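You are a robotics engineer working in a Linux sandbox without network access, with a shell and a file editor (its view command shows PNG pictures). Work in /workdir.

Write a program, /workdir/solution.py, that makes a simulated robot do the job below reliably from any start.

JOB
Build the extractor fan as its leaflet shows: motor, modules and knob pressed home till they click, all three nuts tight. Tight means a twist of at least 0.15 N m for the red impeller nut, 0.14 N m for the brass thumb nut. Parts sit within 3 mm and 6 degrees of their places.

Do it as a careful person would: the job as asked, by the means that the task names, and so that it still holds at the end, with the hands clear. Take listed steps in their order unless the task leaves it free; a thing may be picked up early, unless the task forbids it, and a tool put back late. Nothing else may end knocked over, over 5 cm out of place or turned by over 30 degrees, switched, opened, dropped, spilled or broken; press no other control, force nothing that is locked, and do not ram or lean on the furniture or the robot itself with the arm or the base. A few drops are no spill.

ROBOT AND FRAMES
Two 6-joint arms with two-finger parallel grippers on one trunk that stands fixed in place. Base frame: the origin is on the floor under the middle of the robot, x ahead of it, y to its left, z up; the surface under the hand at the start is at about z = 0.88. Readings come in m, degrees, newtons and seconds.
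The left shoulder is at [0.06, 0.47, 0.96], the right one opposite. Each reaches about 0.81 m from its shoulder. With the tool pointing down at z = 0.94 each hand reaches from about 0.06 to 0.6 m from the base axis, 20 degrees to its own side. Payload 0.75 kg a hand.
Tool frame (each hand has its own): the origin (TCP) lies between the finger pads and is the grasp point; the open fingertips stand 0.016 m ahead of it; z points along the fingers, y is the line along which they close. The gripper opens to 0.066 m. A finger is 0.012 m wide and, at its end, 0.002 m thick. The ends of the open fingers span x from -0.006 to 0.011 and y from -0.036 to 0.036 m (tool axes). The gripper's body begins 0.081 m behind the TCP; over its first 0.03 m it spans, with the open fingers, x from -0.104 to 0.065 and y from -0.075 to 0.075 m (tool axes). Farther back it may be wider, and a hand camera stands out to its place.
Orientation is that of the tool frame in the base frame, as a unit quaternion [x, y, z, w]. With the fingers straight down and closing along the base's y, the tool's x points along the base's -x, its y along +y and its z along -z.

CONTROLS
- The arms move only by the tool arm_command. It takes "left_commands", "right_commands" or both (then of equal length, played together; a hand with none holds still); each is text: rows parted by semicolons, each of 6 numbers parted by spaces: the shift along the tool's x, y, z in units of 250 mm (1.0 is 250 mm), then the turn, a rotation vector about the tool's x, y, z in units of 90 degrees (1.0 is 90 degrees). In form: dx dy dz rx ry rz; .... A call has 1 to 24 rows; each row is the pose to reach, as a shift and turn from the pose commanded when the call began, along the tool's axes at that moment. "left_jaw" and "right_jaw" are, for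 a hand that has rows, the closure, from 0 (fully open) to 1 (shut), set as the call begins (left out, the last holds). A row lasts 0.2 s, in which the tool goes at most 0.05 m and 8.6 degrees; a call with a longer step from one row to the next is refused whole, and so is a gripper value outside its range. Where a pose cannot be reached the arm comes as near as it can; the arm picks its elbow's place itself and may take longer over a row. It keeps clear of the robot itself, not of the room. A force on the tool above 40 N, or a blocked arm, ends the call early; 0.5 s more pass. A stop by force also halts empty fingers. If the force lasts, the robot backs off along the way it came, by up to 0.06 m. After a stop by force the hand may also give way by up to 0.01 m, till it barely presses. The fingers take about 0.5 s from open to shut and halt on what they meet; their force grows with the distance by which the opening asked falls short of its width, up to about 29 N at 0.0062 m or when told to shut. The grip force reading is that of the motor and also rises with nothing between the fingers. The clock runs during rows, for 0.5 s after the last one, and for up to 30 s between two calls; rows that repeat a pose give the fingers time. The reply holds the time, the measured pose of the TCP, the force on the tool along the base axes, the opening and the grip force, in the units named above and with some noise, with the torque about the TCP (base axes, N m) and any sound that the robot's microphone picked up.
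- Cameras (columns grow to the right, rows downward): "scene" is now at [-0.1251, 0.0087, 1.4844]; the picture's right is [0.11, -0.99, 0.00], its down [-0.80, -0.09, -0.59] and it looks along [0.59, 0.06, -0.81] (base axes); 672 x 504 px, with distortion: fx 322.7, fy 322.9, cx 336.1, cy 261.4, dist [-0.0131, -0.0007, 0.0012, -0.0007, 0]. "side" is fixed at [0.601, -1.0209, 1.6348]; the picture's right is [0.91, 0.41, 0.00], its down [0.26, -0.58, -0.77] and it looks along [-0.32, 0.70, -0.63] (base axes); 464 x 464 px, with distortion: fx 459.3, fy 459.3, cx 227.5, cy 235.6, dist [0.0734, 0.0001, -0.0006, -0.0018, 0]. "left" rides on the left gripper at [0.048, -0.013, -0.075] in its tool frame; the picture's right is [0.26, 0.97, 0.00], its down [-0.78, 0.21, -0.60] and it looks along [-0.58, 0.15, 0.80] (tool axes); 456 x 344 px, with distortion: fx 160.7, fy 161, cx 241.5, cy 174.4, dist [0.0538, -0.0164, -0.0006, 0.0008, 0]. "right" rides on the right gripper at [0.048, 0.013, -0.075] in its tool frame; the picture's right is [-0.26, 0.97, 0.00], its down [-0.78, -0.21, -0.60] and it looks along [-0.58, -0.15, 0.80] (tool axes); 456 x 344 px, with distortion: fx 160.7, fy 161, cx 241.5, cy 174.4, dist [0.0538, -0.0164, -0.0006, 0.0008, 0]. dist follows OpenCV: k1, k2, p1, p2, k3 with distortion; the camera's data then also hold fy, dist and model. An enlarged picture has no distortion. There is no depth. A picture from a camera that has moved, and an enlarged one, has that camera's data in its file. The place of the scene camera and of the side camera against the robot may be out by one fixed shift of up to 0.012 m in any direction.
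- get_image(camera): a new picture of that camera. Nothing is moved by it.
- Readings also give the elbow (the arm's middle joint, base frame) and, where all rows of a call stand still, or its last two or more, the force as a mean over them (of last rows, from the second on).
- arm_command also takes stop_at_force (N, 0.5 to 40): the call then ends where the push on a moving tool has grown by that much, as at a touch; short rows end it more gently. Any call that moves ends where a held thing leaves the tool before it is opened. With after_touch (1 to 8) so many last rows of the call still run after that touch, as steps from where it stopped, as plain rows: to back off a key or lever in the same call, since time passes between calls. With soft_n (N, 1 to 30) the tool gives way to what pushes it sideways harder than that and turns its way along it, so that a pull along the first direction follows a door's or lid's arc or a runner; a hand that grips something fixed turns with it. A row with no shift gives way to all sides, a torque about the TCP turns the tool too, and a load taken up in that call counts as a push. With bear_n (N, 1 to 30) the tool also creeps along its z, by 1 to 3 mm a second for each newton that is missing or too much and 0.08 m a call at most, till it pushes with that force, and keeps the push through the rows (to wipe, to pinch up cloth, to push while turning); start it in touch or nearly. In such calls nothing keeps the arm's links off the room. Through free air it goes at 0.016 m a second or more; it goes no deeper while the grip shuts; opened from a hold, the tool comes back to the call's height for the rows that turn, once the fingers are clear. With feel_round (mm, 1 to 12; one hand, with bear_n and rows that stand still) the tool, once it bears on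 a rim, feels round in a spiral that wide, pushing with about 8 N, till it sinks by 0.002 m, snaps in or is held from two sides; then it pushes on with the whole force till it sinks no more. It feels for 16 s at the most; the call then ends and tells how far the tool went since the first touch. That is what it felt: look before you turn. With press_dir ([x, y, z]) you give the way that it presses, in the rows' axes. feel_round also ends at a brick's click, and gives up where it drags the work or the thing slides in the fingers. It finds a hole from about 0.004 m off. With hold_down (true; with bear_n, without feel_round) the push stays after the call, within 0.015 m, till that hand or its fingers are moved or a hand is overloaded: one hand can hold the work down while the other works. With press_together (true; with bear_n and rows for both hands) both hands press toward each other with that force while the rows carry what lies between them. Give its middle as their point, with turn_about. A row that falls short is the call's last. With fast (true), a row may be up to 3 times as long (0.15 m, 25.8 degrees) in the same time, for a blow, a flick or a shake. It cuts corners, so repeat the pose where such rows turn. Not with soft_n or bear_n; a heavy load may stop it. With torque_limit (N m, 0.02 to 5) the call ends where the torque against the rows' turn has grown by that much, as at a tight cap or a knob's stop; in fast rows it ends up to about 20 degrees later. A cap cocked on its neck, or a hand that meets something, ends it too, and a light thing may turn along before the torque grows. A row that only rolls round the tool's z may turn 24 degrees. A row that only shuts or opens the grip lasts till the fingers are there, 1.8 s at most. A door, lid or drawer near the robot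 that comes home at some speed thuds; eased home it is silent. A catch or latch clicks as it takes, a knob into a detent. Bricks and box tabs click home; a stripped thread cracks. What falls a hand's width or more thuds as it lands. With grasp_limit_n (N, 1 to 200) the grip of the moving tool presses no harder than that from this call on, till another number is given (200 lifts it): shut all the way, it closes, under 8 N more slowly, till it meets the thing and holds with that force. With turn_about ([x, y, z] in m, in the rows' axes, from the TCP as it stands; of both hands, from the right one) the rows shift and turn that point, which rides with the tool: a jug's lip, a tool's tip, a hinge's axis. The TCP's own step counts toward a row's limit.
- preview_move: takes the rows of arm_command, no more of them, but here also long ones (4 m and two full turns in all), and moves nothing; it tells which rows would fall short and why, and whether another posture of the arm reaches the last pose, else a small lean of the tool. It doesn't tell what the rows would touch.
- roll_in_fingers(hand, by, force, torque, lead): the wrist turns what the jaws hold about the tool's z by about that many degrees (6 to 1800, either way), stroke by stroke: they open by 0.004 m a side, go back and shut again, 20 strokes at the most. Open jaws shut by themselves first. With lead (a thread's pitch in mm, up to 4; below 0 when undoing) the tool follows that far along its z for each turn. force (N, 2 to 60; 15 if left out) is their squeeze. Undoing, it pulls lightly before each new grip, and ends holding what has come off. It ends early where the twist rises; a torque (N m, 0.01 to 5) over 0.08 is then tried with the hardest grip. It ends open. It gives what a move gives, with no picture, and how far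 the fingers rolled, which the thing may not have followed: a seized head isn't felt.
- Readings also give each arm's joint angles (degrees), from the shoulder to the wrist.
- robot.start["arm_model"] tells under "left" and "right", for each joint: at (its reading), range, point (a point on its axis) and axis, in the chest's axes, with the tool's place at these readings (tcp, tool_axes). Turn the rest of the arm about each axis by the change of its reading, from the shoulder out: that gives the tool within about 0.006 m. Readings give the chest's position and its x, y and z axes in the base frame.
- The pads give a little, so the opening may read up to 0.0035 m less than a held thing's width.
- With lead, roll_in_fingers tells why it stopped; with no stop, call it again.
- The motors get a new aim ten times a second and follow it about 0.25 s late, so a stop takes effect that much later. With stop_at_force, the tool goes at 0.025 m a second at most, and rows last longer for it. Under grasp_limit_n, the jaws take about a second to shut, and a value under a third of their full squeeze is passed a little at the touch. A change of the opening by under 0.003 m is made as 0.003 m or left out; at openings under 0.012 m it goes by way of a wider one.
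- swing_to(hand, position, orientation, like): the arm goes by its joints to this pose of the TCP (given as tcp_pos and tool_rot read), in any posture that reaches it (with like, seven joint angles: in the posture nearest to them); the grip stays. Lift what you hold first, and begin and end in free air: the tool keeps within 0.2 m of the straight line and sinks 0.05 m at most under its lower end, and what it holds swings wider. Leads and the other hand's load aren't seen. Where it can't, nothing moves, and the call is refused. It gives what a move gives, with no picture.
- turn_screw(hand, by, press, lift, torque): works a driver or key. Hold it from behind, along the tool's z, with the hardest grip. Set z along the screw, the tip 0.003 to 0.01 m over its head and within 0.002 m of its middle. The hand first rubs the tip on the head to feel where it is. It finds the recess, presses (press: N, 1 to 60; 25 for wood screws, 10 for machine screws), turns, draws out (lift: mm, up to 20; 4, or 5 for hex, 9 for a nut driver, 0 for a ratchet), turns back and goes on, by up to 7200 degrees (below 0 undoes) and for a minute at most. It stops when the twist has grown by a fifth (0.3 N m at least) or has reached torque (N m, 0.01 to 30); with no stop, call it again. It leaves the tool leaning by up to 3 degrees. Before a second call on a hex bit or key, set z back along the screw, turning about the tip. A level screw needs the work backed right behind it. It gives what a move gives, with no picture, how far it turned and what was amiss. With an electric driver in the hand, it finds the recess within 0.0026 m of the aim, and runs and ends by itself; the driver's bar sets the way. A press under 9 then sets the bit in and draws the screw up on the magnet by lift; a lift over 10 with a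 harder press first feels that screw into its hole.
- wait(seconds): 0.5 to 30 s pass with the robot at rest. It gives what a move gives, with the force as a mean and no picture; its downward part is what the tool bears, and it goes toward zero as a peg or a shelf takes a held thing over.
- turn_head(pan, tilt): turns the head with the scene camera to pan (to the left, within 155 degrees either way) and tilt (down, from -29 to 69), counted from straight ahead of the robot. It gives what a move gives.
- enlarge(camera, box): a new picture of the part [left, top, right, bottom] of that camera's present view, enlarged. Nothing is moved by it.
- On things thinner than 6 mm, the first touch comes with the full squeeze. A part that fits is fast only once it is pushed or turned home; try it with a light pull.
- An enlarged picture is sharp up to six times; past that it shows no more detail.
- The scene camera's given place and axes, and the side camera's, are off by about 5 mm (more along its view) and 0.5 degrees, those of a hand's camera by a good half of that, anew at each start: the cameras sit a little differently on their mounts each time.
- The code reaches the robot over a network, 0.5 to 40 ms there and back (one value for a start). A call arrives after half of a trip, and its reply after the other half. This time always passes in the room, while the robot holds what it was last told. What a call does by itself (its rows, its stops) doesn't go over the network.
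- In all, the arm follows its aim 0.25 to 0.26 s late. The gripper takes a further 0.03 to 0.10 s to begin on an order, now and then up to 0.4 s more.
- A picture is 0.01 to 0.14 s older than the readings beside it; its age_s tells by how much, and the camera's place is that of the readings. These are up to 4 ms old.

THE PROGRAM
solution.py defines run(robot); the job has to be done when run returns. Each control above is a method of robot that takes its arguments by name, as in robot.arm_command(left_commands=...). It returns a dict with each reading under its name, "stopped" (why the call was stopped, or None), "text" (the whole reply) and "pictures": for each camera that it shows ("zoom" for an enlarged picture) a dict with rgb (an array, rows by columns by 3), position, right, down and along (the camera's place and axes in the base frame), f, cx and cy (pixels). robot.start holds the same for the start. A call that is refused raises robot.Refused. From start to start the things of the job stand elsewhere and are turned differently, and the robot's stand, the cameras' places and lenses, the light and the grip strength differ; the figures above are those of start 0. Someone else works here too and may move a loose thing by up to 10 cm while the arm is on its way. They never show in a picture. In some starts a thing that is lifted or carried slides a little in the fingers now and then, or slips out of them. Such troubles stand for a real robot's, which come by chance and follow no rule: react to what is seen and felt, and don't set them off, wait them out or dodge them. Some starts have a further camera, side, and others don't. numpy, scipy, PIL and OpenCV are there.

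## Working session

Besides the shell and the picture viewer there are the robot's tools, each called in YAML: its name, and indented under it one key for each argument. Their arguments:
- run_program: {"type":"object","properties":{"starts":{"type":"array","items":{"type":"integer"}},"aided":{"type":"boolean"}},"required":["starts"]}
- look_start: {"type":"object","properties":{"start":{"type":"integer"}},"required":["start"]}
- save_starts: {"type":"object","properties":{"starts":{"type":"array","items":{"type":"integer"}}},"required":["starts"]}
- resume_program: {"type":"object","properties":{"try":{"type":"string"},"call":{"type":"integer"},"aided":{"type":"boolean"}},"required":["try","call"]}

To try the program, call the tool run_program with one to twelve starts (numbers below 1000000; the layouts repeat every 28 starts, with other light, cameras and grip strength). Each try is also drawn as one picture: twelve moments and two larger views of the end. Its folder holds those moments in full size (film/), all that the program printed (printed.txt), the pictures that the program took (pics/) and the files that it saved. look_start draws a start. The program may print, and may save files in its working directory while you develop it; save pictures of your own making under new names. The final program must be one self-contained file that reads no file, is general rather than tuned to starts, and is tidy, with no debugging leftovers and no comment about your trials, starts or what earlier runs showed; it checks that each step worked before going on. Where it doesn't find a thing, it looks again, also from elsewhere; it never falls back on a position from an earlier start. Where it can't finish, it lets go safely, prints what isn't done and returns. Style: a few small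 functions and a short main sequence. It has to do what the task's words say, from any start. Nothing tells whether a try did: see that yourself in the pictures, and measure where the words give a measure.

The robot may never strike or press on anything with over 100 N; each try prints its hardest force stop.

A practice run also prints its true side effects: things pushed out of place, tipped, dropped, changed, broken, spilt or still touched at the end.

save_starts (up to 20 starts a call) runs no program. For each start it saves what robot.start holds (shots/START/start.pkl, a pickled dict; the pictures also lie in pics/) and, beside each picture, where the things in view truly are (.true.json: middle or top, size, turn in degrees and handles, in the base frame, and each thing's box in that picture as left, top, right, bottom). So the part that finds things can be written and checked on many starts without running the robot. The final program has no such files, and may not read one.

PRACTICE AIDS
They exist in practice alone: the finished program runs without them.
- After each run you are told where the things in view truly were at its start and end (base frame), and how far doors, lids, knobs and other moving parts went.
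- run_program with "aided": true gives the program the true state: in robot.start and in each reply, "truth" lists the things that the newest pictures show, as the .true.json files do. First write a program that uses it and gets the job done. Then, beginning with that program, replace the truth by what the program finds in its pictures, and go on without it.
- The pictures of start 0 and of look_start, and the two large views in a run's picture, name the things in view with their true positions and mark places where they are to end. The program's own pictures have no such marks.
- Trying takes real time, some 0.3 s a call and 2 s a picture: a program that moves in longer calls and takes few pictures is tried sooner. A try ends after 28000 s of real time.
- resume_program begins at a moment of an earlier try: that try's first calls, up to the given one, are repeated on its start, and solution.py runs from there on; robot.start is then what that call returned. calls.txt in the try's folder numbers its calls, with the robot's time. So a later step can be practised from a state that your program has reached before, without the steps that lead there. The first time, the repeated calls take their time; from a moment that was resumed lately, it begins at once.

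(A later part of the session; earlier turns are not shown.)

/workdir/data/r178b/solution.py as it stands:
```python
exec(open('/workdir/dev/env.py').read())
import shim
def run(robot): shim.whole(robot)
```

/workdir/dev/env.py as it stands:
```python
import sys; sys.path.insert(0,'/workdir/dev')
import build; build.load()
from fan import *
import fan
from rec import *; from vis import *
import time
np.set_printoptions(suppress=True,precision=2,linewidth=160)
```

run_program:
  starts: [336,337,338,339,340,341,342,343,344,345,346,347]

```text
start 336: the program ran to its end; ended at 1241 s after 993 calls; force stops 0; side effects: none; picture: runs/075_start336/film.png
truly, at the start (base frame, m): fan housing middle [0.332, 0.02, 0.934], turned -90.0 degrees; grey duct ring middle [0.377, -0.155, 0.913], turned -90.0 degrees; black impeller middle [0.384, -0.284, 0.903], turned -90.0 degrees; fan cover middle [0.388, 0.356, 0.922], turned -144.0 degrees; fan motor middle [0.27, -0.125, 0.92], turned -90.0 degrees; red impeller nut middle [0.227, -0.271, 0.897], turned 6.0 degrees; blue timer module middle [0.387, 0.155, 0.931], turned -90.0 degrees; green humidity module middle [0.223, 0.236, 0.898], turned 152.0 degrees; yellow capacitor middle [0.425, 0.004, 0.899], turned 10.0 degrees; brass thumb nut middle [0.268, -0.197, 0.895], turned -107.0 degrees; brass thumb nut middle [0.224, -0.036, 0.895], turned 62.0 degrees; blue timer knob middle [0.303, -0.245, 0.896], turned -35.0 degrees; fan parts board middle [0.332, 0.01, 0.884], turned -90.0 degrees; toothbrush middle [0.471, -0.035, 0.888], turned -92.0 degrees; tooth mug middle [0.494, 0.165, 0.928], turned 0.0 degrees; toothbrush middle [0.504, -0.025, 0.888], turned -88.0 degrees
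truly, at the end (base frame, m): fan housing middle [0.33, -0.05, 0.934], turned -58.0 degrees; grey duct ring middle [0.316, -0.028, 0.917], turned 3.0 degrees; black impeller middle [0.315, -0.028, 0.931], turned 19.0 degrees; fan cover middle [0.331, -0.05, 0.948], turned -58.0 degrees; fan motor middle [0.316, -0.028, 0.924], turned -57.0 degrees; red impeller nut middle [0.316, -0.028, 0.953], turned 15.0 degrees; blue timer module middle [0.361, -0.102, 0.935], turned -58.0 degrees; green humidity module middle [0.389, -0.068, 0.915], turned -58.0 degrees; yellow capacitor middle [0.325, -0.122, 0.914], turned -178.0 degrees; brass thumb nut middle [0.248, -0.014, 0.974], turned -116.0 degrees; brass thumb nut middle [0.413, -0.087, 0.974], turned 94.0 degrees; blue timer knob middle [0.362, -0.102, 0.976], turned -28.0 degrees; fan leaflet middle [0.334, -0.605, 1.013], turned -90.0 degrees; spectacles middle [0.479, -0.345, 0.901], turned -90.0 degrees
truly, parts that move: ultraviolet steriliser start button slides from 0 (shut) to 3 (open) mm: -0 at the start, -0 to -0 on the way, -0 at the end; ultrasonic cleaner start button slides from 0 (shut) to 3 (open) mm: -0 at the start, -0 to -0 on the way, -0 at the end; counter top left drawer slides from 0 (shut) to 391 (open) mm: 0 at the start, 0 to 0 on the way, 0 at the end; sensor soap dispenser power button slides from 0 (shut) to 3 (open) mm: -0 at the start, -0 to -0 on the way, -0 at the end
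the humidity module is not where it was; trying again
The fan is built.

start 337: the program ran to its end; ended at 1255 s after 964 calls; force stops 0; side effects: none; picture: runs/075_start337/film.png
truly, at the start (base frame, m): fan housing middle [0.332, -0.18, 0.934], turned -90.0 degrees; grey duct ring middle [0.377, -0.355, 0.913], turned -90.0 degrees; black impeller middle [0.384, -0.484, 0.903], turned -90.0 degrees; fan cover middle [0.37, 0.177, 0.922], turned 58.0 degrees; fan motor middle [0.266, -0.443, 0.911], turned 88.0 degrees; red impeller nut middle [0.215, -0.378, 0.893], turned 164.0 degrees; blue timer module middle [0.387, -0.045, 0.931], turned -90.0 degrees; green humidity module middle [0.438, -0.098, 0.898], turned -161.0 degrees; yellow capacitor middle [0.423, -0.202, 0.899], turned -13.0 degrees; brass thumb nut middle [0.315, -0.469, 0.895], turned 93.0 degrees; brass thumb nut middle [0.412, -0.558, 0.895], turned 132.0 degrees; blue timer knob middle [0.265, -0.384, 0.896], turned 40.0 degrees; dental retainer middle [0.489, -0.4, 0.885], turned 0.0 degrees; spectacles middle [0.479, -0.545, 0.901], turned -90.0 degrees; ultraviolet steriliser start button middle [0.553, -0.32, 0.912], slid to -0.0 (shut 0.0, open 0.003); face cloth middle [0.454, 0.368, 0.853], its own corners [[0.365, 0.255, 0.853], [0.561, 0.277, 0.854], [0.54, 0.474, 0.853], [0.344, 0.452, 0.853]], 100% lying open
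truly, at the end (base frame, m): fan housing middle [0.332, -0.176, 0.934], turned -92.0 degrees; grey duct ring middle [0.333, -0.149, 0.917], turned -30.0 degrees; black impeller middle [0.332, -0.148, 0.931], turned -55.0 degrees; fan cover middle [0.332, -0.177, 0.948], turned -92.0 degrees; fan motor middle [0.333, -0.149, 0.924], turned 53.0 degrees; red impeller nut middle [0.333, -0.149, 0.953], turned 126.0 degrees; blue timer module middle [0.328, -0.236, 0.935], turned -92.0 degrees; green humidity module middle [0.37, -0.224, 0.915], turned 88.0 degrees; yellow capacitor middle [0.287, -0.232, 0.914], turned 163.0 degrees; brass thumb nut middle [0.285, -0.099, 0.974], turned 53.0 degrees; brass thumb nut middle [0.379, -0.253, 0.974], turned 172.0 degrees; blue timer knob middle [0.328, -0.236, 0.976], turned 56.0 degrees; fan parts board middle [0.332, -0.189, 0.884], turned -90.0 degrees; face cloth middle [0.454, 0.368, 0.853], its own corners [[0.365, 0.255, 0.853], [0.561, 0.277, 0.854], [0.54, 0.474, 0.853], [0.344, 0.452, 0.853]], 100% lying open; dental retainer middle [0.489, -0.4, 0.885], turned 0.0 degrees; washing machine programme dial middle [0.284, 0.505, 0.762], turned to -0.0 degrees (shut 0.0, open 240.0)
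truly, parts that move: ultraviolet steriliser start button slides from 0 (shut) to 3 (open) mm: -0 at the start, -0 to -0 on the way, -0 at the end; ultrasonic cleaner lid turns from 0 (shut) to 98 (open) degrees: -0 at the start, -0 to -0 on the way, -0 at the end; washing machine programme dial turns from 0 (shut) to 240 (open) degrees: -0 at the start, -0 to -0 on the way, -0 at the end; ultrasonic cleaner start button slides from 0 (shut) to 3 (open) mm: -0 at the start, -0 to -0 on the way, -0 at the end; sensor soap dispenser power button slides from 0 (shut) to 3 (open) mm: -0 at the start, -0 to -0 on the way, -0 at the end; washing machine start button slides from 0 (shut) to 3 (open) mm: -0 at the start, -0 to -0 on the way, -0 at the end; counter top left drawer slides from 0 (shut) to 391 (open) mm: 0 at the start, 0 to 0 on the way, 0 at the end; electric toothbrush button slides from 0 (shut) to 3 (open) mm: -0 at the start, -0 to -0 on the way, -0 at the end
The fan is built.

start 338: the program ran to its end; ended at 1273 s after 972 calls; force stops 0; side effects: none; picture: runs/075_start338/film.png
truly, at the start (base frame, m): fan housing middle [0.421, 0.045, 0.934], turned -13.0 degrees; grey duct ring middle [0.477, -0.155, 0.913], turned -90.0 degrees; black impeller middle [0.451, -0.276, 0.903], turned 85.0 degrees; fan cover middle [0.483, 0.349, 0.921], turned 12.0 degrees; fan motor middle [0.352, -0.101, 0.911], turned -1.0 degrees; red impeller nut middle [0.362, -0.219, 0.897], turned 86.0 degrees; blue timer module middle [0.487, 0.155, 0.931], turned -90.0 degrees; green humidity module middle [0.518, -0.07, 0.898], turned -38.0 degrees; yellow capacitor middle [0.336, 0.318, 0.899], turned 84.0 degrees; brass thumb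 nut middle [0.33, -0.336, 0.895], turned -83.0 degrees; blue timer knob middle [0.369, -0.284, 0.896], turned -3.0 degrees; fan parts board middle [0.432, 0.01, 0.884], turned -90.0 degrees; toothbrush middle [0.571, -0.035, 0.888], turned -92.0 degrees; tooth mug middle [0.594, 0.165, 0.928], turned 0.0 degrees; toothbrush middle [0.604, -0.025, 0.888], turned -88.0 degrees; dental retainer middle [0.595, -0.197, 0.885], turned 2.0 degrees
truly, at the end (base frame, m): fan housing middle [0.406, -0.124, 0.934], turned -72.0 degrees; grey duct ring middle [0.399, -0.098, 0.917], turned -87.0 degrees; black impeller middle [0.399, -0.099, 0.931], turned 104.0 degrees; fan cover middle [0.406, -0.125, 0.948], turned -72.0 degrees; fan motor middle [0.398, -0.098, 0.924], turned -127.0 degrees; red impeller nut middle [0.398, -0.098, 0.953], turned 127.0 degrees; blue timer module middle [0.422, -0.182, 0.935], turned -73.0 degrees; green humidity module middle [0.459, -0.156, 0.915], turned 108.0 degrees; yellow capacitor middle [0.383, -0.192, 0.914], turned -163.0 degrees; brass thumb nut middle [0.477, -0.18, 0.974], turned -94.0 degrees; brass thumb nut middle [0.336, -0.067, 0.974], turned 59.0 degrees; blue timer knob middle [0.421, -0.182, 0.977], turned -15.0 degrees; fan leaflet middle [0.422, -0.61, 1.013], turned -91.0 degrees
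truly, parts that move: ultraviolet steriliser start button slides from 0 (shut) to 3 (open) mm: -0 at the start, -0 to -0 on the way, -0 at the end; counter top left drawer slides from 0 (shut) to 391 (open) mm: 0 at the start, 0 to 0 on the way, 0 at the end; ultrasonic cleaner start button slides from 0 (shut) to 3 (open) mm: -0 at the start, -0 to -0 on the way, -0 at the end; sensor soap dispenser power button slides from 0 (shut) to 3 (open) mm: -0 at the start, -0 to -0 on the way, -0 at the end
The fan is built.

start 339: the program ran to its end; ended at 1329 s after 995 calls; force stops 1, the hardest at 47 N; side effects: none; picture: runs/075_start339/film.png
truly, at the start (base frame, m): fan housing middle [0.382, -0.03, 0.934], turned -90.0 degrees; grey duct ring middle [0.371, -0.202, 0.913], turned 113.0 degrees; black impeller middle [0.434, -0.334, 0.903], turned -90.0 degrees; fan cover middle [0.418, 0.337, 0.919], turned 150.0 degrees; fan motor middle [0.291, -0.397, 0.911], turned 64.0 degrees; red impeller nut middle [0.398, -0.41, 0.897], turned -148.0 degrees; blue timer module middle [0.437, 0.105, 0.931], turned -90.0 degrees; green humidity module middle [0.478, 0.108, 0.898], turned 63.0 degrees; yellow capacitor middle [0.29, 0.151, 0.899], turned 36.0 degrees; brass thumb nut middle [0.365, -0.333, 0.895], turned 166.0 degrees; brass thumb nut middle [0.523, -0.284, 0.886], turned -136.0 degrees; blue timer knob middle [0.263, -0.259, 0.887], turned 51.0 degrees; fan parts board middle [0.382, -0.04, 0.884], turned -90.0 degrees; toothbrush middle [0.521, -0.085, 0.888], turned -92.0 degrees; tooth mug middle [0.544, 0.115, 0.928], turned 0.0 degrees; toothbrush middle [0.554, -0.075, 0.888], turned -88.0 degrees
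truly, at the end (base frame, m): fan housing middle [0.34, -0.085, 0.934], turned -91.0 degrees; grey duct ring middle [0.34, -0.057, 0.917], turned -173.0 degrees; black impeller middle [0.34, -0.058, 0.931], turned -89.0 degrees; fan cover middle [0.34, -0.085, 0.948], turned -91.0 degrees; fan motor middle [0.34, -0.058, 0.924], turned -68.0 degrees; red impeller nut middle [0.34, -0.058, 0.953], turned -128.0 degrees; blue timer module middle [0.337, -0.145, 0.936], turned 89.0 degrees; green humidity module middle [0.379, -0.133, 0.915], turned 89.0 degrees; yellow capacitor middle [0.296, -0.142, 0.914], turned 179.0 degrees; brass thumb nut middle [0.388, -0.161, 0.974], turned 175.0 degrees; brass thumb nut middle [0.291, -0.009, 0.974], turned -115.0 degrees; blue timer knob middle [0.338, -0.146, 0.977], turned 99.0 degrees; fan leaflet middle [0.384, -0.655, 1.013], turned -90.0 degrees
truly, parts that move: ultraviolet steriliser start button slides from 0 (shut) to 3 (open) mm: -0 at the start, -0 to -0 on the way, -0 at the end; ultrasonic cleaner start button slides from 0 (shut) to 3 (open) mm: -0 at the start, -0 to -0 on the way, -0 at the end; washing machine start button slides from 0 (shut) to 3 (open) mm: -0 at the start, -0 to -0 on the way, -0 at the end; counter top left drawer slides from 0 (shut) to 391 (open) mm: 0 at the start, 0 to 0 on the way, 0 at the end; sensor soap dispenser power button slides from 0 (shut) to 3 (open) mm: -0 at the start, -0 to -0 on the way, -0 at the end
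The fan is built.

start 340: the program ran to its end; ended at 1350 s after 1032 calls; force stops 0; side effects: none; picture: runs/075_start340/film.png
truly, at the start (base frame, m): fan housing middle [0.455, -0.057, 0.934], turned 13.0 degrees; grey duct ring middle [0.527, -0.255, 0.913], turned -90.0 degrees; black impeller middle [0.534, -0.384, 0.903], turned -90.0 degrees; fan cover middle [0.482, 0.19, 0.922], turned -90.0 degrees; fan motor middle [0.42, -0.225, 0.92], turned -90.0 degrees; red impeller nut middle [0.411, -0.454, 0.897], turned -27.0 degrees; blue timer module middle [0.537, 0.055, 0.931], turned -90.0 degrees; green humidity module middle [0.579, 0.109, 0.898], turned 53.0 degrees; yellow capacitor middle [0.584, 0.201, 0.899], turned 141.0 degrees; brass thumb nut middle [0.361, -0.391, 0.886], turned -23.0 degrees; brass thumb nut middle [0.365, -0.176, 0.892], turned 76.0 degrees; blue timer knob middle [0.498, -0.452, 0.896], turned 151.0 degrees; fan parts board middle [0.482, -0.09, 0.884], turned -90.0 degrees; washing machine programme dial middle [0.434, 0.605, 0.762], turned to -0.0 degrees (shut 0.0, open 240.0); face cloth middle [0.604, 0.468, 0.853], its own corners [[0.515, 0.355, 0.853], [0.711, 0.377, 0.854], [0.69, 0.574, 0.853], [0.494, 0.552, 0.853]], 100% lying open; toothbrush middle [0.621, -0.135, 0.888], turned -92.0 degrees
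truly, at the end (base frame, m): fan housing middle [0.462, -0.254, 0.934], turned 69.0 degrees; grey duct ring middle [0.452, -0.28, 0.917], turned -5.0 degrees; black impeller middle [0.45, -0.279, 0.931], turned -15.0 degrees; fan cover middle [0.462, -0.255, 0.948], turned 70.0 degrees; fan motor middle [0.452, -0.279, 0.924], turned -15.0 degrees; red impeller nut middle [0.452, -0.279, 0.953], turned -38.0 degrees; blue timer module middle [0.484, -0.199, 0.935], turned -111.0 degrees; green humidity module middle [0.441, -0.196, 0.915], turned 69.0 degrees; yellow capacitor middle [0.522, -0.215, 0.914], turned -98.0 degrees; brass thumb nut middle [0.441, -0.167, 0.974], turned 24.0 degrees; brass thumb nut middle [0.482, -0.342, 0.974], turned -37.0 degrees; blue timer knob middle [0.483, -0.199, 0.976], turned -4.0 degrees
truly, parts that move: washing machine programme dial turns from 0 (shut) to 240 (open) degrees: -0 at the start, -0 to -0 on the way, -0 at the end; ultraviolet steriliser start button slides from 0 (shut) to 3 (open) mm: -0 at the start, -0 to -0 on the way, -0 at the end; ultrasonic cleaner start button slides from 0 (shut) to 3 (open) mm: -0 at the start, -0 to -0 on the way, -0 at the end; electric toothbrush button slides from 0 (shut) to 3 (open) mm: -0 at the start, -0 to -0 on the way, -0 at the end; washing machine start button slides from 0 (shut) to 3 (open) mm: -0 at the start, -0 to -0 on the way, -0 at the end; counter top left drawer slides from 0 (shut) to 391 (open) mm: 0 at the start, 0 to 0 on the way, 0 at the end
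the humidity module lies the other way round; trying again
The fan is built.

start 341: the program ran to its end; ended at 1327 s after 1033 calls; force stops 0; side effects: none; picture: runs/075_start341/film.png
truly, at the start (base frame, m): fan housing middle [0.332, 0.02, 0.934], turned -90.0 degrees; grey duct ring middle [0.377, -0.155, 0.913], turned -90.0 degrees; black impeller middle [0.384, -0.284, 0.903], turned -90.0 degrees; fan cover middle [0.342, 0.351, 0.922], turned 31.0 degrees; fan motor middle [0.255, -0.277, 0.911], turned -84.0 degrees; red impeller nut middle [0.269, -0.118, 0.897], turned -54.0 degrees; blue timer module middle [0.387, 0.155, 0.931], turned -90.0 degrees; green humidity module middle [0.464, 0.106, 0.894], turned -65.0 degrees; yellow capacitor middle [0.243, -0.006, 0.899], turned 99.0 degrees; brass thumb nut middle [0.229, -0.211, 0.895], turned -125.0 degrees; brass thumb nut middle [0.457, -0.246, 0.886], turned -9.0 degrees; blue timer knob middle [0.226, -0.337, 0.896], turned 170.0 degrees; fan parts board middle [0.332, 0.01, 0.884], turned -90.0 degrees; tooth mug middle [0.494, 0.165, 0.928], turned 0.0 degrees; toothbrush middle [0.471, -0.035, 0.888], turned -92.0 degrees; sensor soap dispenser power button middle [0.609, 0.315, 1.054], slid to -0.0 (shut 0.0, open 0.003)
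truly, at the end (base frame, m): fan housing middle [0.334, -0.058, 0.934], turned -89.0 degrees; grey duct ring middle [0.334, -0.032, 0.917], turned -29.0 degrees; black impeller middle [0.333, -0.031, 0.931], turned 4.0 degrees; fan cover middle [0.334, -0.058, 0.948], turned -89.0 degrees; fan motor middle [0.334, -0.031, 0.924], turned -167.0 degrees; red impeller nut middle [0.334, -0.031, 0.953], turned -115.0 degrees; blue timer module middle [0.333, -0.118, 0.936], turned -90.0 degrees; green humidity module middle [0.375, -0.104, 0.915], turned 91.0 degrees; yellow capacitor middle [0.292, -0.117, 0.914], turned -15.0 degrees; brass thumb nut middle [0.385, -0.132, 0.974], turned -149.0 degrees; brass thumb nut middle [0.283, 0.016, 0.974], turned 18.0 degrees; blue timer knob middle [0.333, -0.118, 0.977], turned 166.0 degrees; fan leaflet middle [0.328, -0.605, 1.013], turned -88.0 degrees; spectacles middle [0.479, -0.345, 0.901], turned -90.0 degrees; ultrasonic cleaner start button middle [0.536, -0.39, 0.927], slid to -0.0 (shut 0.0, open 0.003)
truly, parts that move: sensor soap dispenser power button slides from 0 (shut) to 3 (open) mm: -0 at the start, -0 to -0 on the way, -0 at the end; ultraviolet steriliser start button slides from 0 (shut) to 3 (open) mm: -0 at the start, -0 to -0 on the way, -0 at the end; ultrasonic cleaner start button slides from 0 (shut) to 3 (open) mm: -0 at the start, -0 to -0 on the way, -0 at the end; counter top left drawer slides from 0 (shut) to 391 (open) mm: 0 at the start, 0 to 0 on the way, 0 at the end; electric toothbrush button slides from 0 (shut) to 3 (open) mm: -0 at the start, -0 to -0 on the way, -0 at the end
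The fan is built.

start 342: the program ran to its end; ended at 1287 s after 976 calls; force stops 0; side effects: none; picture: runs/075_start342/film.png
truly, at the start (base frame, m): fan housing middle [0.432, -0.03, 0.934], turned -90.0 degrees; grey duct ring middle [0.477, -0.205, 0.913], turned -90.0 degrees; black impeller middle [0.484, -0.334, 0.903], turned -90.0 degrees; fan cover middle [0.444, 0.297, 0.922], turned -110.0 degrees; fan motor middle [0.318, -0.177, 0.911], turned 131.0 degrees; red impeller nut middle [0.373, -0.255, 0.897], turned 24.0 degrees; blue timer module middle [0.487, 0.105, 0.931], turned -90.0 degrees; green humidity module middle [0.438, 0.129, 0.898], turned 57.0 degrees; yellow capacitor middle [0.532, 0.068, 0.899], turned 11.0 degrees; brass thumb nut middle [0.393, -0.325, 0.895], turned 99.0 degrees; brass thumb nut middle [0.328, -0.087, 0.895], turned 162.0 degrees; blue timer knob middle [0.312, -0.313, 0.887], turned -21.0 degrees; fan parts board middle [0.432, -0.04, 0.884], turned -90.0 degrees; toothbrush middle [0.571, -0.085, 0.888], turned -92.0 degrees; tooth mug middle [0.594, 0.115, 0.928], turned 0.0 degrees; toothbrush middle [0.604, -0.075, 0.888], turned -88.0 degrees
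truly, at the end (base frame, m): fan housing middle [0.437, -0.162, 0.934], turned -91.0 degrees; grey duct ring middle [0.437, -0.135, 0.917], turned -28.0 degrees; black impeller middle [0.439, -0.134, 0.931], turned -117.0 degrees; fan cover middle [0.437, -0.162, 0.948], turned -92.0 degrees; fan motor middle [0.438, -0.135, 0.924], turned -59.0 degrees; red impeller nut middle [0.438, -0.135, 0.953], turned 29.0 degrees; blue timer module middle [0.434, -0.222, 0.935], turned -91.0 degrees; green humidity module middle [0.476, -0.21, 0.915], turned -91.0 degrees; yellow capacitor middle [0.393, -0.219, 0.914], turned 118.0 degrees; brass thumb nut middle [0.389, -0.086, 0.974], turned 79.0 degrees; brass thumb nut middle [0.486, -0.238, 0.974], turned 166.0 degrees; blue timer knob middle [0.433, -0.222, 0.977], turned -168.0 degrees; fan leaflet middle [0.417, -0.67, 1.013], turned -90.0 degrees
truly, parts that move: ultraviolet steriliser start button slides from 0 (shut) to 3 (open) mm: -0 at the start, -0 to -0 on the way, -0 at the end; ultrasonic cleaner start button slides from 0 (shut) to 3 (open) mm: -0 at the start, -0 to -0 on the way, -0 at the end; ultrasonic cleaner lid turns from 0 (shut) to 98 (open) degrees: -0 at the start, -0 to -0 on the way, -0 at the end; counter top left drawer slides from 0 (shut) to 391 (open) mm: 0 at the start, 0 to 0 on the way, 0 at the end; electric toothbrush button slides from 0 (shut) to 3 (open) mm: -0 at the start, -0 to -0 on the way, -0 at the end; sensor soap dispenser power button slides from 0 (shut) to 3 (open) mm: -0 at the start, -0 to -0 on the way, -0 at the end
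The fan is built.

start 343: the simulator could not run this start; take another

start 344: the program ran to its end; ended at 1362 s after 1002 calls; force stops 0; side effects: none; picture: runs/075_start344/film.png
truly, at the start (base frame, m): fan housing middle [0.49, -0.017, 0.934], turned 13.0 degrees; grey duct ring middle [0.527, -0.205, 0.913], turned -90.0 degrees; black impeller middle [0.534, -0.334, 0.903], turned -90.0 degrees; fan cover middle [0.519, 0.307, 0.922], turned -100.0 degrees; fan motor middle [0.619, -0.273, 0.902], turned 88.0 degrees; red impeller nut middle [0.384, -0.135, 0.897], turned 120.0 degrees; blue timer module middle [0.537, 0.105, 0.931], turned -90.0 degrees; green humidity module middle [0.366, 0.236, 0.896], turned -61.0 degrees; yellow capacitor middle [0.6, 0.184, 0.896], turned 35.0 degrees; brass thumb nut middle [0.387, -0.296, 0.895], turned -105.0 degrees; brass thumb nut middle [0.365, -0.252, 0.892], turned -21.0 degrees; blue timer knob middle [0.392, -0.411, 0.896], turned 104.0 degrees; fan parts board middle [0.482, -0.04, 0.884], turned -90.0 degrees; tooth mug middle [0.644, 0.115, 0.928], turned 0.0 degrees; toothbrush middle [0.621, -0.085, 0.888], turned -92.0 degrees
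truly, at the end (base frame, m): fan housing middle [0.496, -0.232, 0.934], turned 86.0 degrees; grey duct ring middle [0.493, -0.259, 0.917], turned 57.0 degrees; black impeller middle [0.493, -0.259, 0.931], turned 45.0 degrees; fan cover middle [0.496, -0.232, 0.948], turned 87.0 degrees; fan motor middle [0.494, -0.259, 0.924], turned -18.0 degrees; red impeller nut middle [0.494, -0.259, 0.953], turned 105.0 degrees; blue timer module middle [0.502, -0.172, 0.935], turned -94.0 degrees; green humidity module middle [0.459, -0.182, 0.915], turned 86.0 degrees; yellow capacitor middle [0.543, -0.176, 0.914], turned -165.0 degrees; brass thumb nut middle [0.451, -0.154, 0.974], turned -123.0 degrees; brass thumb nut middle [0.541, -0.31, 0.974], turned 142.0 degrees; blue timer knob middle [0.501, -0.172, 0.976], turned 132.0 degrees
truly, parts that move: ultraviolet steriliser start button slides from 0 (shut) to 3 (open) mm: -0 at the start, -0 to -0 on the way, -0 at the end; ultrasonic cleaner start button slides from 0 (shut) to 3 (open) mm: -0 at the start, -0 to -0 on the way, -0 at the end; counter top left drawer slides from 0 (shut) to 391 (open) mm: 0 at the start, 0 to 0 on the way, 0 at the end; sensor soap dispenser power button slides from 0 (shut) to 3 (open) mm: -0 at the start, -0 to -0 on the way, -0 at the end; electric toothbrush button slides from 0 (shut) to 3 (open) mm: -0 at the start, -0 to -0 on the way, -0 at the end; washing machine start button slides from 0 (shut) to 3 (open) mm: -0 at the start, -0 to -0 on the way, -0 at the end
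The fan is built.

start 345: the program ran to its end; ended at 1439 s after 1080 calls; force stops 0; side effects: none; picture: runs/075_start345/film.png
truly, at the start (base frame, m): fan housing middle [0.432, -0.08, 0.934], turned -90.0 degrees; grey duct ring middle [0.477, -0.255, 0.913], turned -90.0 degrees; black impeller middle [0.445, -0.416, 0.903], turned -52.0 degrees; fan cover middle [0.448, 0.207, 0.922], turned -8.0 degrees; fan motor middle [0.376, -0.245, 0.911], turned -137.0 degrees; red impeller nut middle [0.326, -0.363, 0.897], turned 59.0 degrees; blue timer module middle [0.487, 0.055, 0.931], turned -90.0 degrees; green humidity module middle [0.329, -0.016, 0.898], turned 92.0 degrees; yellow capacitor middle [0.405, 0.097, 0.899], turned 62.0 degrees; brass thumb nut middle [0.315, -0.189, 0.892], turned 75.0 degrees; brass thumb nut middle [0.561, -0.336, 0.886], turned -20.0 degrees; blue timer knob middle [0.373, -0.299, 0.896], turned 44.0 degrees; fan parts board middle [0.432, -0.09, 0.884], turned -90.0 degrees; tooth mug middle [0.594, 0.065, 0.928], turned 0.0 degrees; toothbrush middle [0.571, -0.135, 0.888], turned -92.0 degrees; toothbrush middle [0.604, -0.125, 0.888], turned -88.0 degrees
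truly, at the end (base frame, m): fan housing middle [0.435, -0.149, 0.934], turned -90.0 degrees; grey duct ring middle [0.435, -0.122, 0.917], turned -16.0 degrees; black impeller middle [0.434, -0.121, 0.931], turned -75.0 degrees; fan cover middle [0.435, -0.148, 0.948], turned -90.0 degrees; fan motor middle [0.435, -0.122, 0.924], turned -68.0 degrees; red impeller nut middle [0.435, -0.122, 0.953], turned 54.0 degrees; blue timer module middle [0.433, -0.209, 0.935], turned 91.0 degrees; green humidity module middle [0.475, -0.196, 0.915], turned -90.0 degrees; yellow capacitor middle [0.392, -0.207, 0.914], turned -91.0 degrees; brass thumb nut middle [0.384, -0.074, 0.974], turned -119.0 degrees; brass thumb nut middle [0.485, -0.223, 0.974], turned 96.0 degrees; blue timer knob middle [0.432, -0.208, 0.976], turned 75.0 degrees
truly, parts that move: ultraviolet steriliser start button slides from 0 (shut) to 3 (open) mm: -0 at the start, -0 to -0 on the way, -0 at the end; ultrasonic cleaner start button slides from 0 (shut) to 3 (open) mm: -0 at the start, -0 to -0 on the way, -0 at the end; counter top left drawer slides from 0 (shut) to 391 (open) mm: 0 at the start, 0 to 0 on the way, 0 at the end; washing machine start button slides from 0 (shut) to 3 (open) mm: -0 at the start, -0 to -0 on the way, -0 at the end; electric toothbrush button slides from 0 (shut) to 3 (open) mm: -0 at the start, -0 to -0 on the way, -0 at the end; sensor soap dispenser power button slides from 0 (shut) to 3 (open) mm: -0 at the start, -0 to -0 on the way, -0 at the end
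The fan is built.

start 346: the program ran to its end; ended at 7566 s after 5028 calls; force stops 7, the hardest at 48 N; side effects: none; picture: runs/075_start346/film.png
truly, at the start (base frame, m): fan housing middle [0.332, 0.02, 0.934], turned -90.0 degrees; grey duct ring middle [0.377, -0.155, 0.913], turned -90.0 degrees; black impeller middle [0.384, -0.284, 0.903], turned -90.0 degrees; fan cover middle [0.332, 0.29, 0.922], turned -90.0 degrees; fan motor middle [0.224, -0.146, 0.911], turned 178.0 degrees; red impeller nut middle [0.461, -0.194, 0.892], turned -17.0 degrees; blue timer module middle [0.387, 0.155, 0.931], turned -90.0 degrees; green humidity module middle [0.431, -0.028, 0.898], turned 161.0 degrees; yellow capacitor middle [0.427, 0.291, 0.899], turned -78.0 degrees; brass thumb nut middle [0.27, -0.306, 0.895], turned 89.0 degrees; brass thumb nut middle [0.291, -0.182, 0.895], turned 11.0 degrees; blue timer knob middle [0.211, -0.044, 0.887], turned -179.0 degrees; fan parts board middle [0.332, 0.01, 0.884], turned -90.0 degrees; tooth mug middle [0.494, 0.165, 0.928], turned 0.0 degrees; toothbrush middle [0.471, -0.035, 0.888], turned -92.0 degrees; electric toothbrush button middle [0.622, 0.175, 1.007], slid to -0.0 (shut 0.0, open 0.003)
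truly, at the end (base frame, m): fan housing middle [0.316, 0.01, 0.934], turned -73.0 degrees; grey duct ring middle [0.308, 0.035, 0.917], turned -10.0 degrees; black impeller middle [0.308, 0.037, 0.931], turned -43.0 degrees; fan cover middle [0.338, 0.283, 0.922], turned -90.0 degrees; fan motor middle [0.308, 0.036, 0.924], turned 148.0 degrees; red impeller nut middle [0.308, 0.036, 0.953], turned -170.0 degrees; blue timer module middle [0.392, 0.148, 0.931], turned -91.0 degrees; green humidity module middle [0.458, -0.036, 0.893], turned 180.0 degrees; yellow capacitor middle [0.435, 0.283, 0.899], turned -26.0 degrees; brass thumb nut middle [0.273, -0.312, 0.895], turned 88.0 degrees; brass thumb nut middle [0.295, -0.189, 0.895], turned 11.0 degrees; blue timer knob middle [0.211, -0.044, 0.887], turned -179.0 degrees; fan leaflet middle [0.32, -0.608, 1.013], turned -90.0 degrees; spectacles middle [0.479, -0.345, 0.901], turned -90.0 degrees
truly, parts that move: electric toothbrush button slides from 0 (shut) to 3 (open) mm: -0 at the start, -0 to -0 on the way, -0 at the end; ultrasonic cleaner start button slides from 0 (shut) to 3 (open) mm: -0 at the start, -0 to -0 on the way, -0 at the end; ultraviolet steriliser start button slides from 0 (shut) to 3 (open) mm: -0 at the start, -0 to -0 on the way, -0 at the end; counter top left drawer slides from 0 (shut) to 391 (open) mm: 0 at the start, 0 to 0 on the way, 0 at the end; sensor soap dispenser power button slides from 0 (shut) to 3 (open) mm: -0 at the start, -0 to -0 on the way, -0 at the end; ultrasonic cleaner lid turns from 0 (shut) to 98 (open) degrees: -0 at the start, -0 to -0 on the way, -0 at the end; washing machine start button slides from 0 (shut) to 3 (open) mm: -0 at the start, -0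 to -0 on the way, -0 at the end
the motor does not go in; trying again
the motor is not to be seen; trying again
the red nut does not get tight; trying again
the red nut does not get tight; trying again
the red nut has slipped out of the fingers; trying again
the red nut does not get tight; trying again
the housing is not where it was; trying again
the red nut has slipped out of the fingers; trying again
the red nut does not get tight; trying again
the red nut does not get tight; trying again
the red nut does not get tight; trying again
the red nut does not get tight; trying again
the red nut does not get tight; trying again
the red nut does not get tight; trying again
the red nut does not get tight; trying again
the red nut does not get tight; trying again
the red nut does not get tight
Not done: red nut, humidity module, capacitor, timer module, cover, brass nut, brass nut, knob

start 347: the program ran to its end; ended at 1384 s after 1015 calls; force stops 0; side effects: none; picture: runs/075_start347/film.png
truly, at the start (base frame, m): fan housing middle [0.482, -0.03, 0.934], turned -90.0 degrees; grey duct ring middle [0.527, -0.205, 0.913], turned -90.0 degrees; black impeller middle [0.504, -0.34, 0.903], turned -98.0 degrees; fan cover middle [0.536, 0.307, 0.921], turned 164.0 degrees; fan motor middle [0.367, -0.065, 0.911], turned -127.0 degrees; red impeller nut middle [0.608, -0.257, 0.893], turned -51.0 degrees; blue timer module middle [0.537, 0.105, 0.931], turned -90.0 degrees; green humidity module middle [0.4, 0.173, 0.898], turned -145.0 degrees; yellow capacitor middle [0.389, 0.071, 0.899], turned 90.0 degrees; brass thumb nut middle [0.407, -0.266, 0.895], turned 156.0 degrees; brass thumb nut middle [0.361, -0.346, 0.886], turned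 137.0 degrees; blue timer knob middle [0.363, -0.124, 0.889], turned 92.0 degrees; fan parts board middle [0.482, -0.04, 0.884], turned -90.0 degrees; toothbrush middle [0.621, -0.085, 0.888], turned -92.0 degrees; tooth mug middle [0.644, 0.115, 0.928], turned 0.0 degrees; toothbrush middle [0.654, -0.075, 0.888], turned -88.0 degrees
truly, at the end (base frame, m): fan housing middle [0.489, -0.235, 0.934], turned -91.0 degrees; grey duct ring middle [0.488, -0.208, 0.917], turned -30.0 degrees; black impeller middle [0.489, -0.207, 0.931], turned -93.0 degrees; fan cover middle [0.489, -0.235, 0.948], turned -91.0 degrees; fan motor middle [0.488, -0.208, 0.924], turned 85.0 degrees; red impeller nut middle [0.488, -0.208, 0.953], turned 77.0 degrees; blue timer module middle [0.486, -0.296, 0.936], turned -91.0 degrees; green humidity module middle [0.528, -0.283, 0.915], turned -91.0 degrees; yellow capacitor middle [0.445, -0.293, 0.914], turned 104.0 degrees; brass thumb nut middle [0.538, -0.311, 0.974], turned -111.0 degrees; brass thumb nut middle [0.44, -0.16, 0.974], turned 163.0 degrees; blue timer knob middle [0.487, -0.296, 0.977], turned 149.0 degrees
truly, parts that move: ultraviolet steriliser start button slides from 0 (shut) to 3 (open) mm: -0 at the start, -0 to -0 on the way, -0 at the end; counter top left drawer slides from 0 (shut) to 391 (open) mm: 0 at the start, 0 to 0 on the way, 0 at the end; ultrasonic cleaner start button slides from 0 (shut) to 3 (open) mm: -0 at the start, -0 to -0 on the way, -0 at the end; sensor soap dispenser power button slides from 0 (shut) to 3 (open) mm: -0 at the start, -0 to -0 on the way, -0 at the end; ultrasonic cleaner lid turns from 0 (shut) to 98 (open) degrees: -0 at the start, -0 to -0 on the way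, -0 at the end
the brass nut is not in the fingers as it was; trying again
the right arm was stopped on its way; trying again
The fan is built.
```

```bash
cd /workdir; cmp solution.py data/solution_074.py && echo "solution.py is the validated clean file"
```

```text
solution.py is the validated clean file
```

View /workdir/runs/075_start346/film.png

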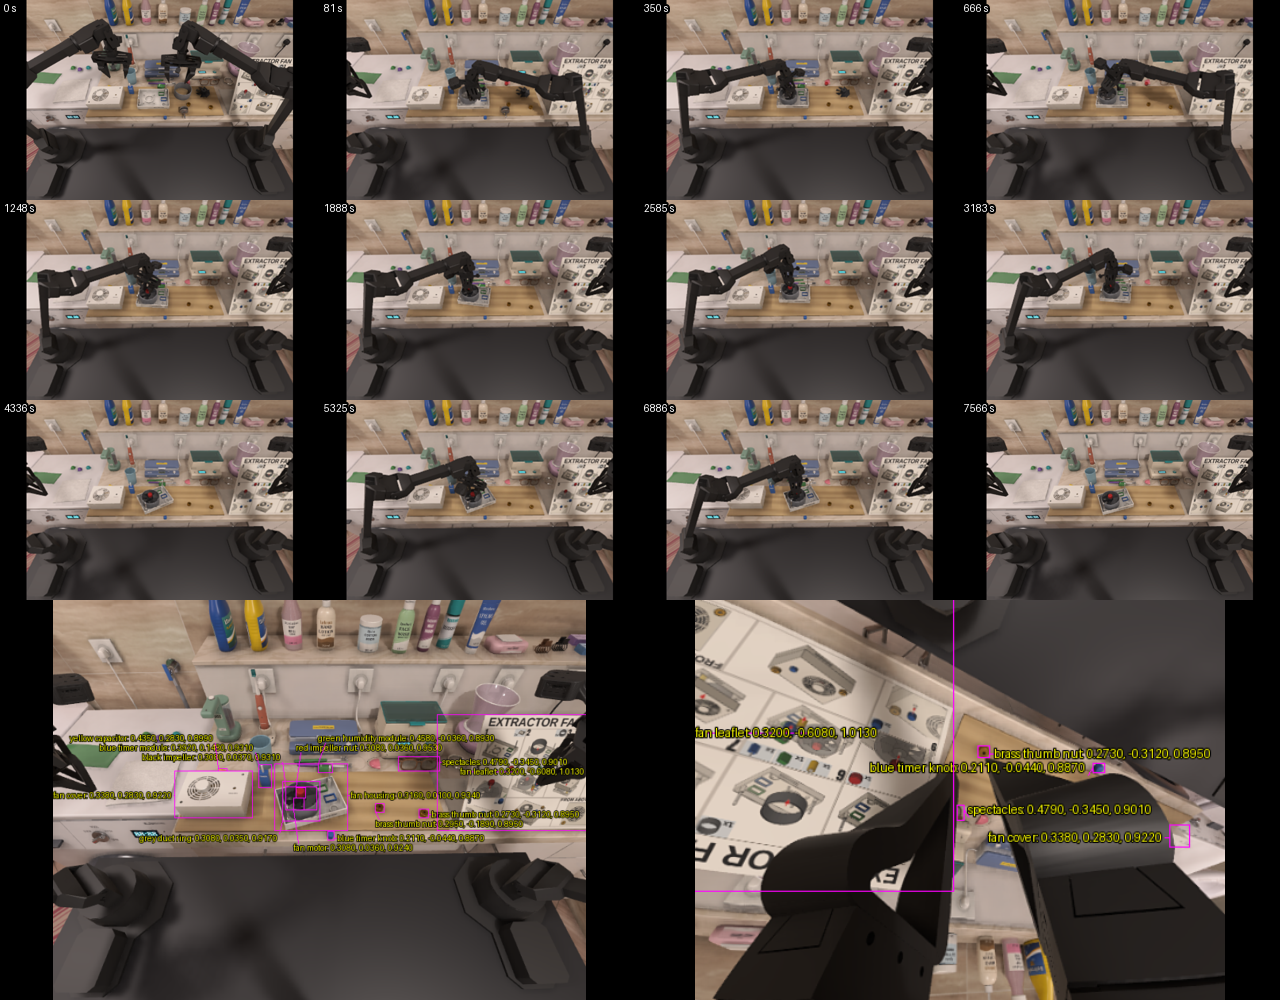

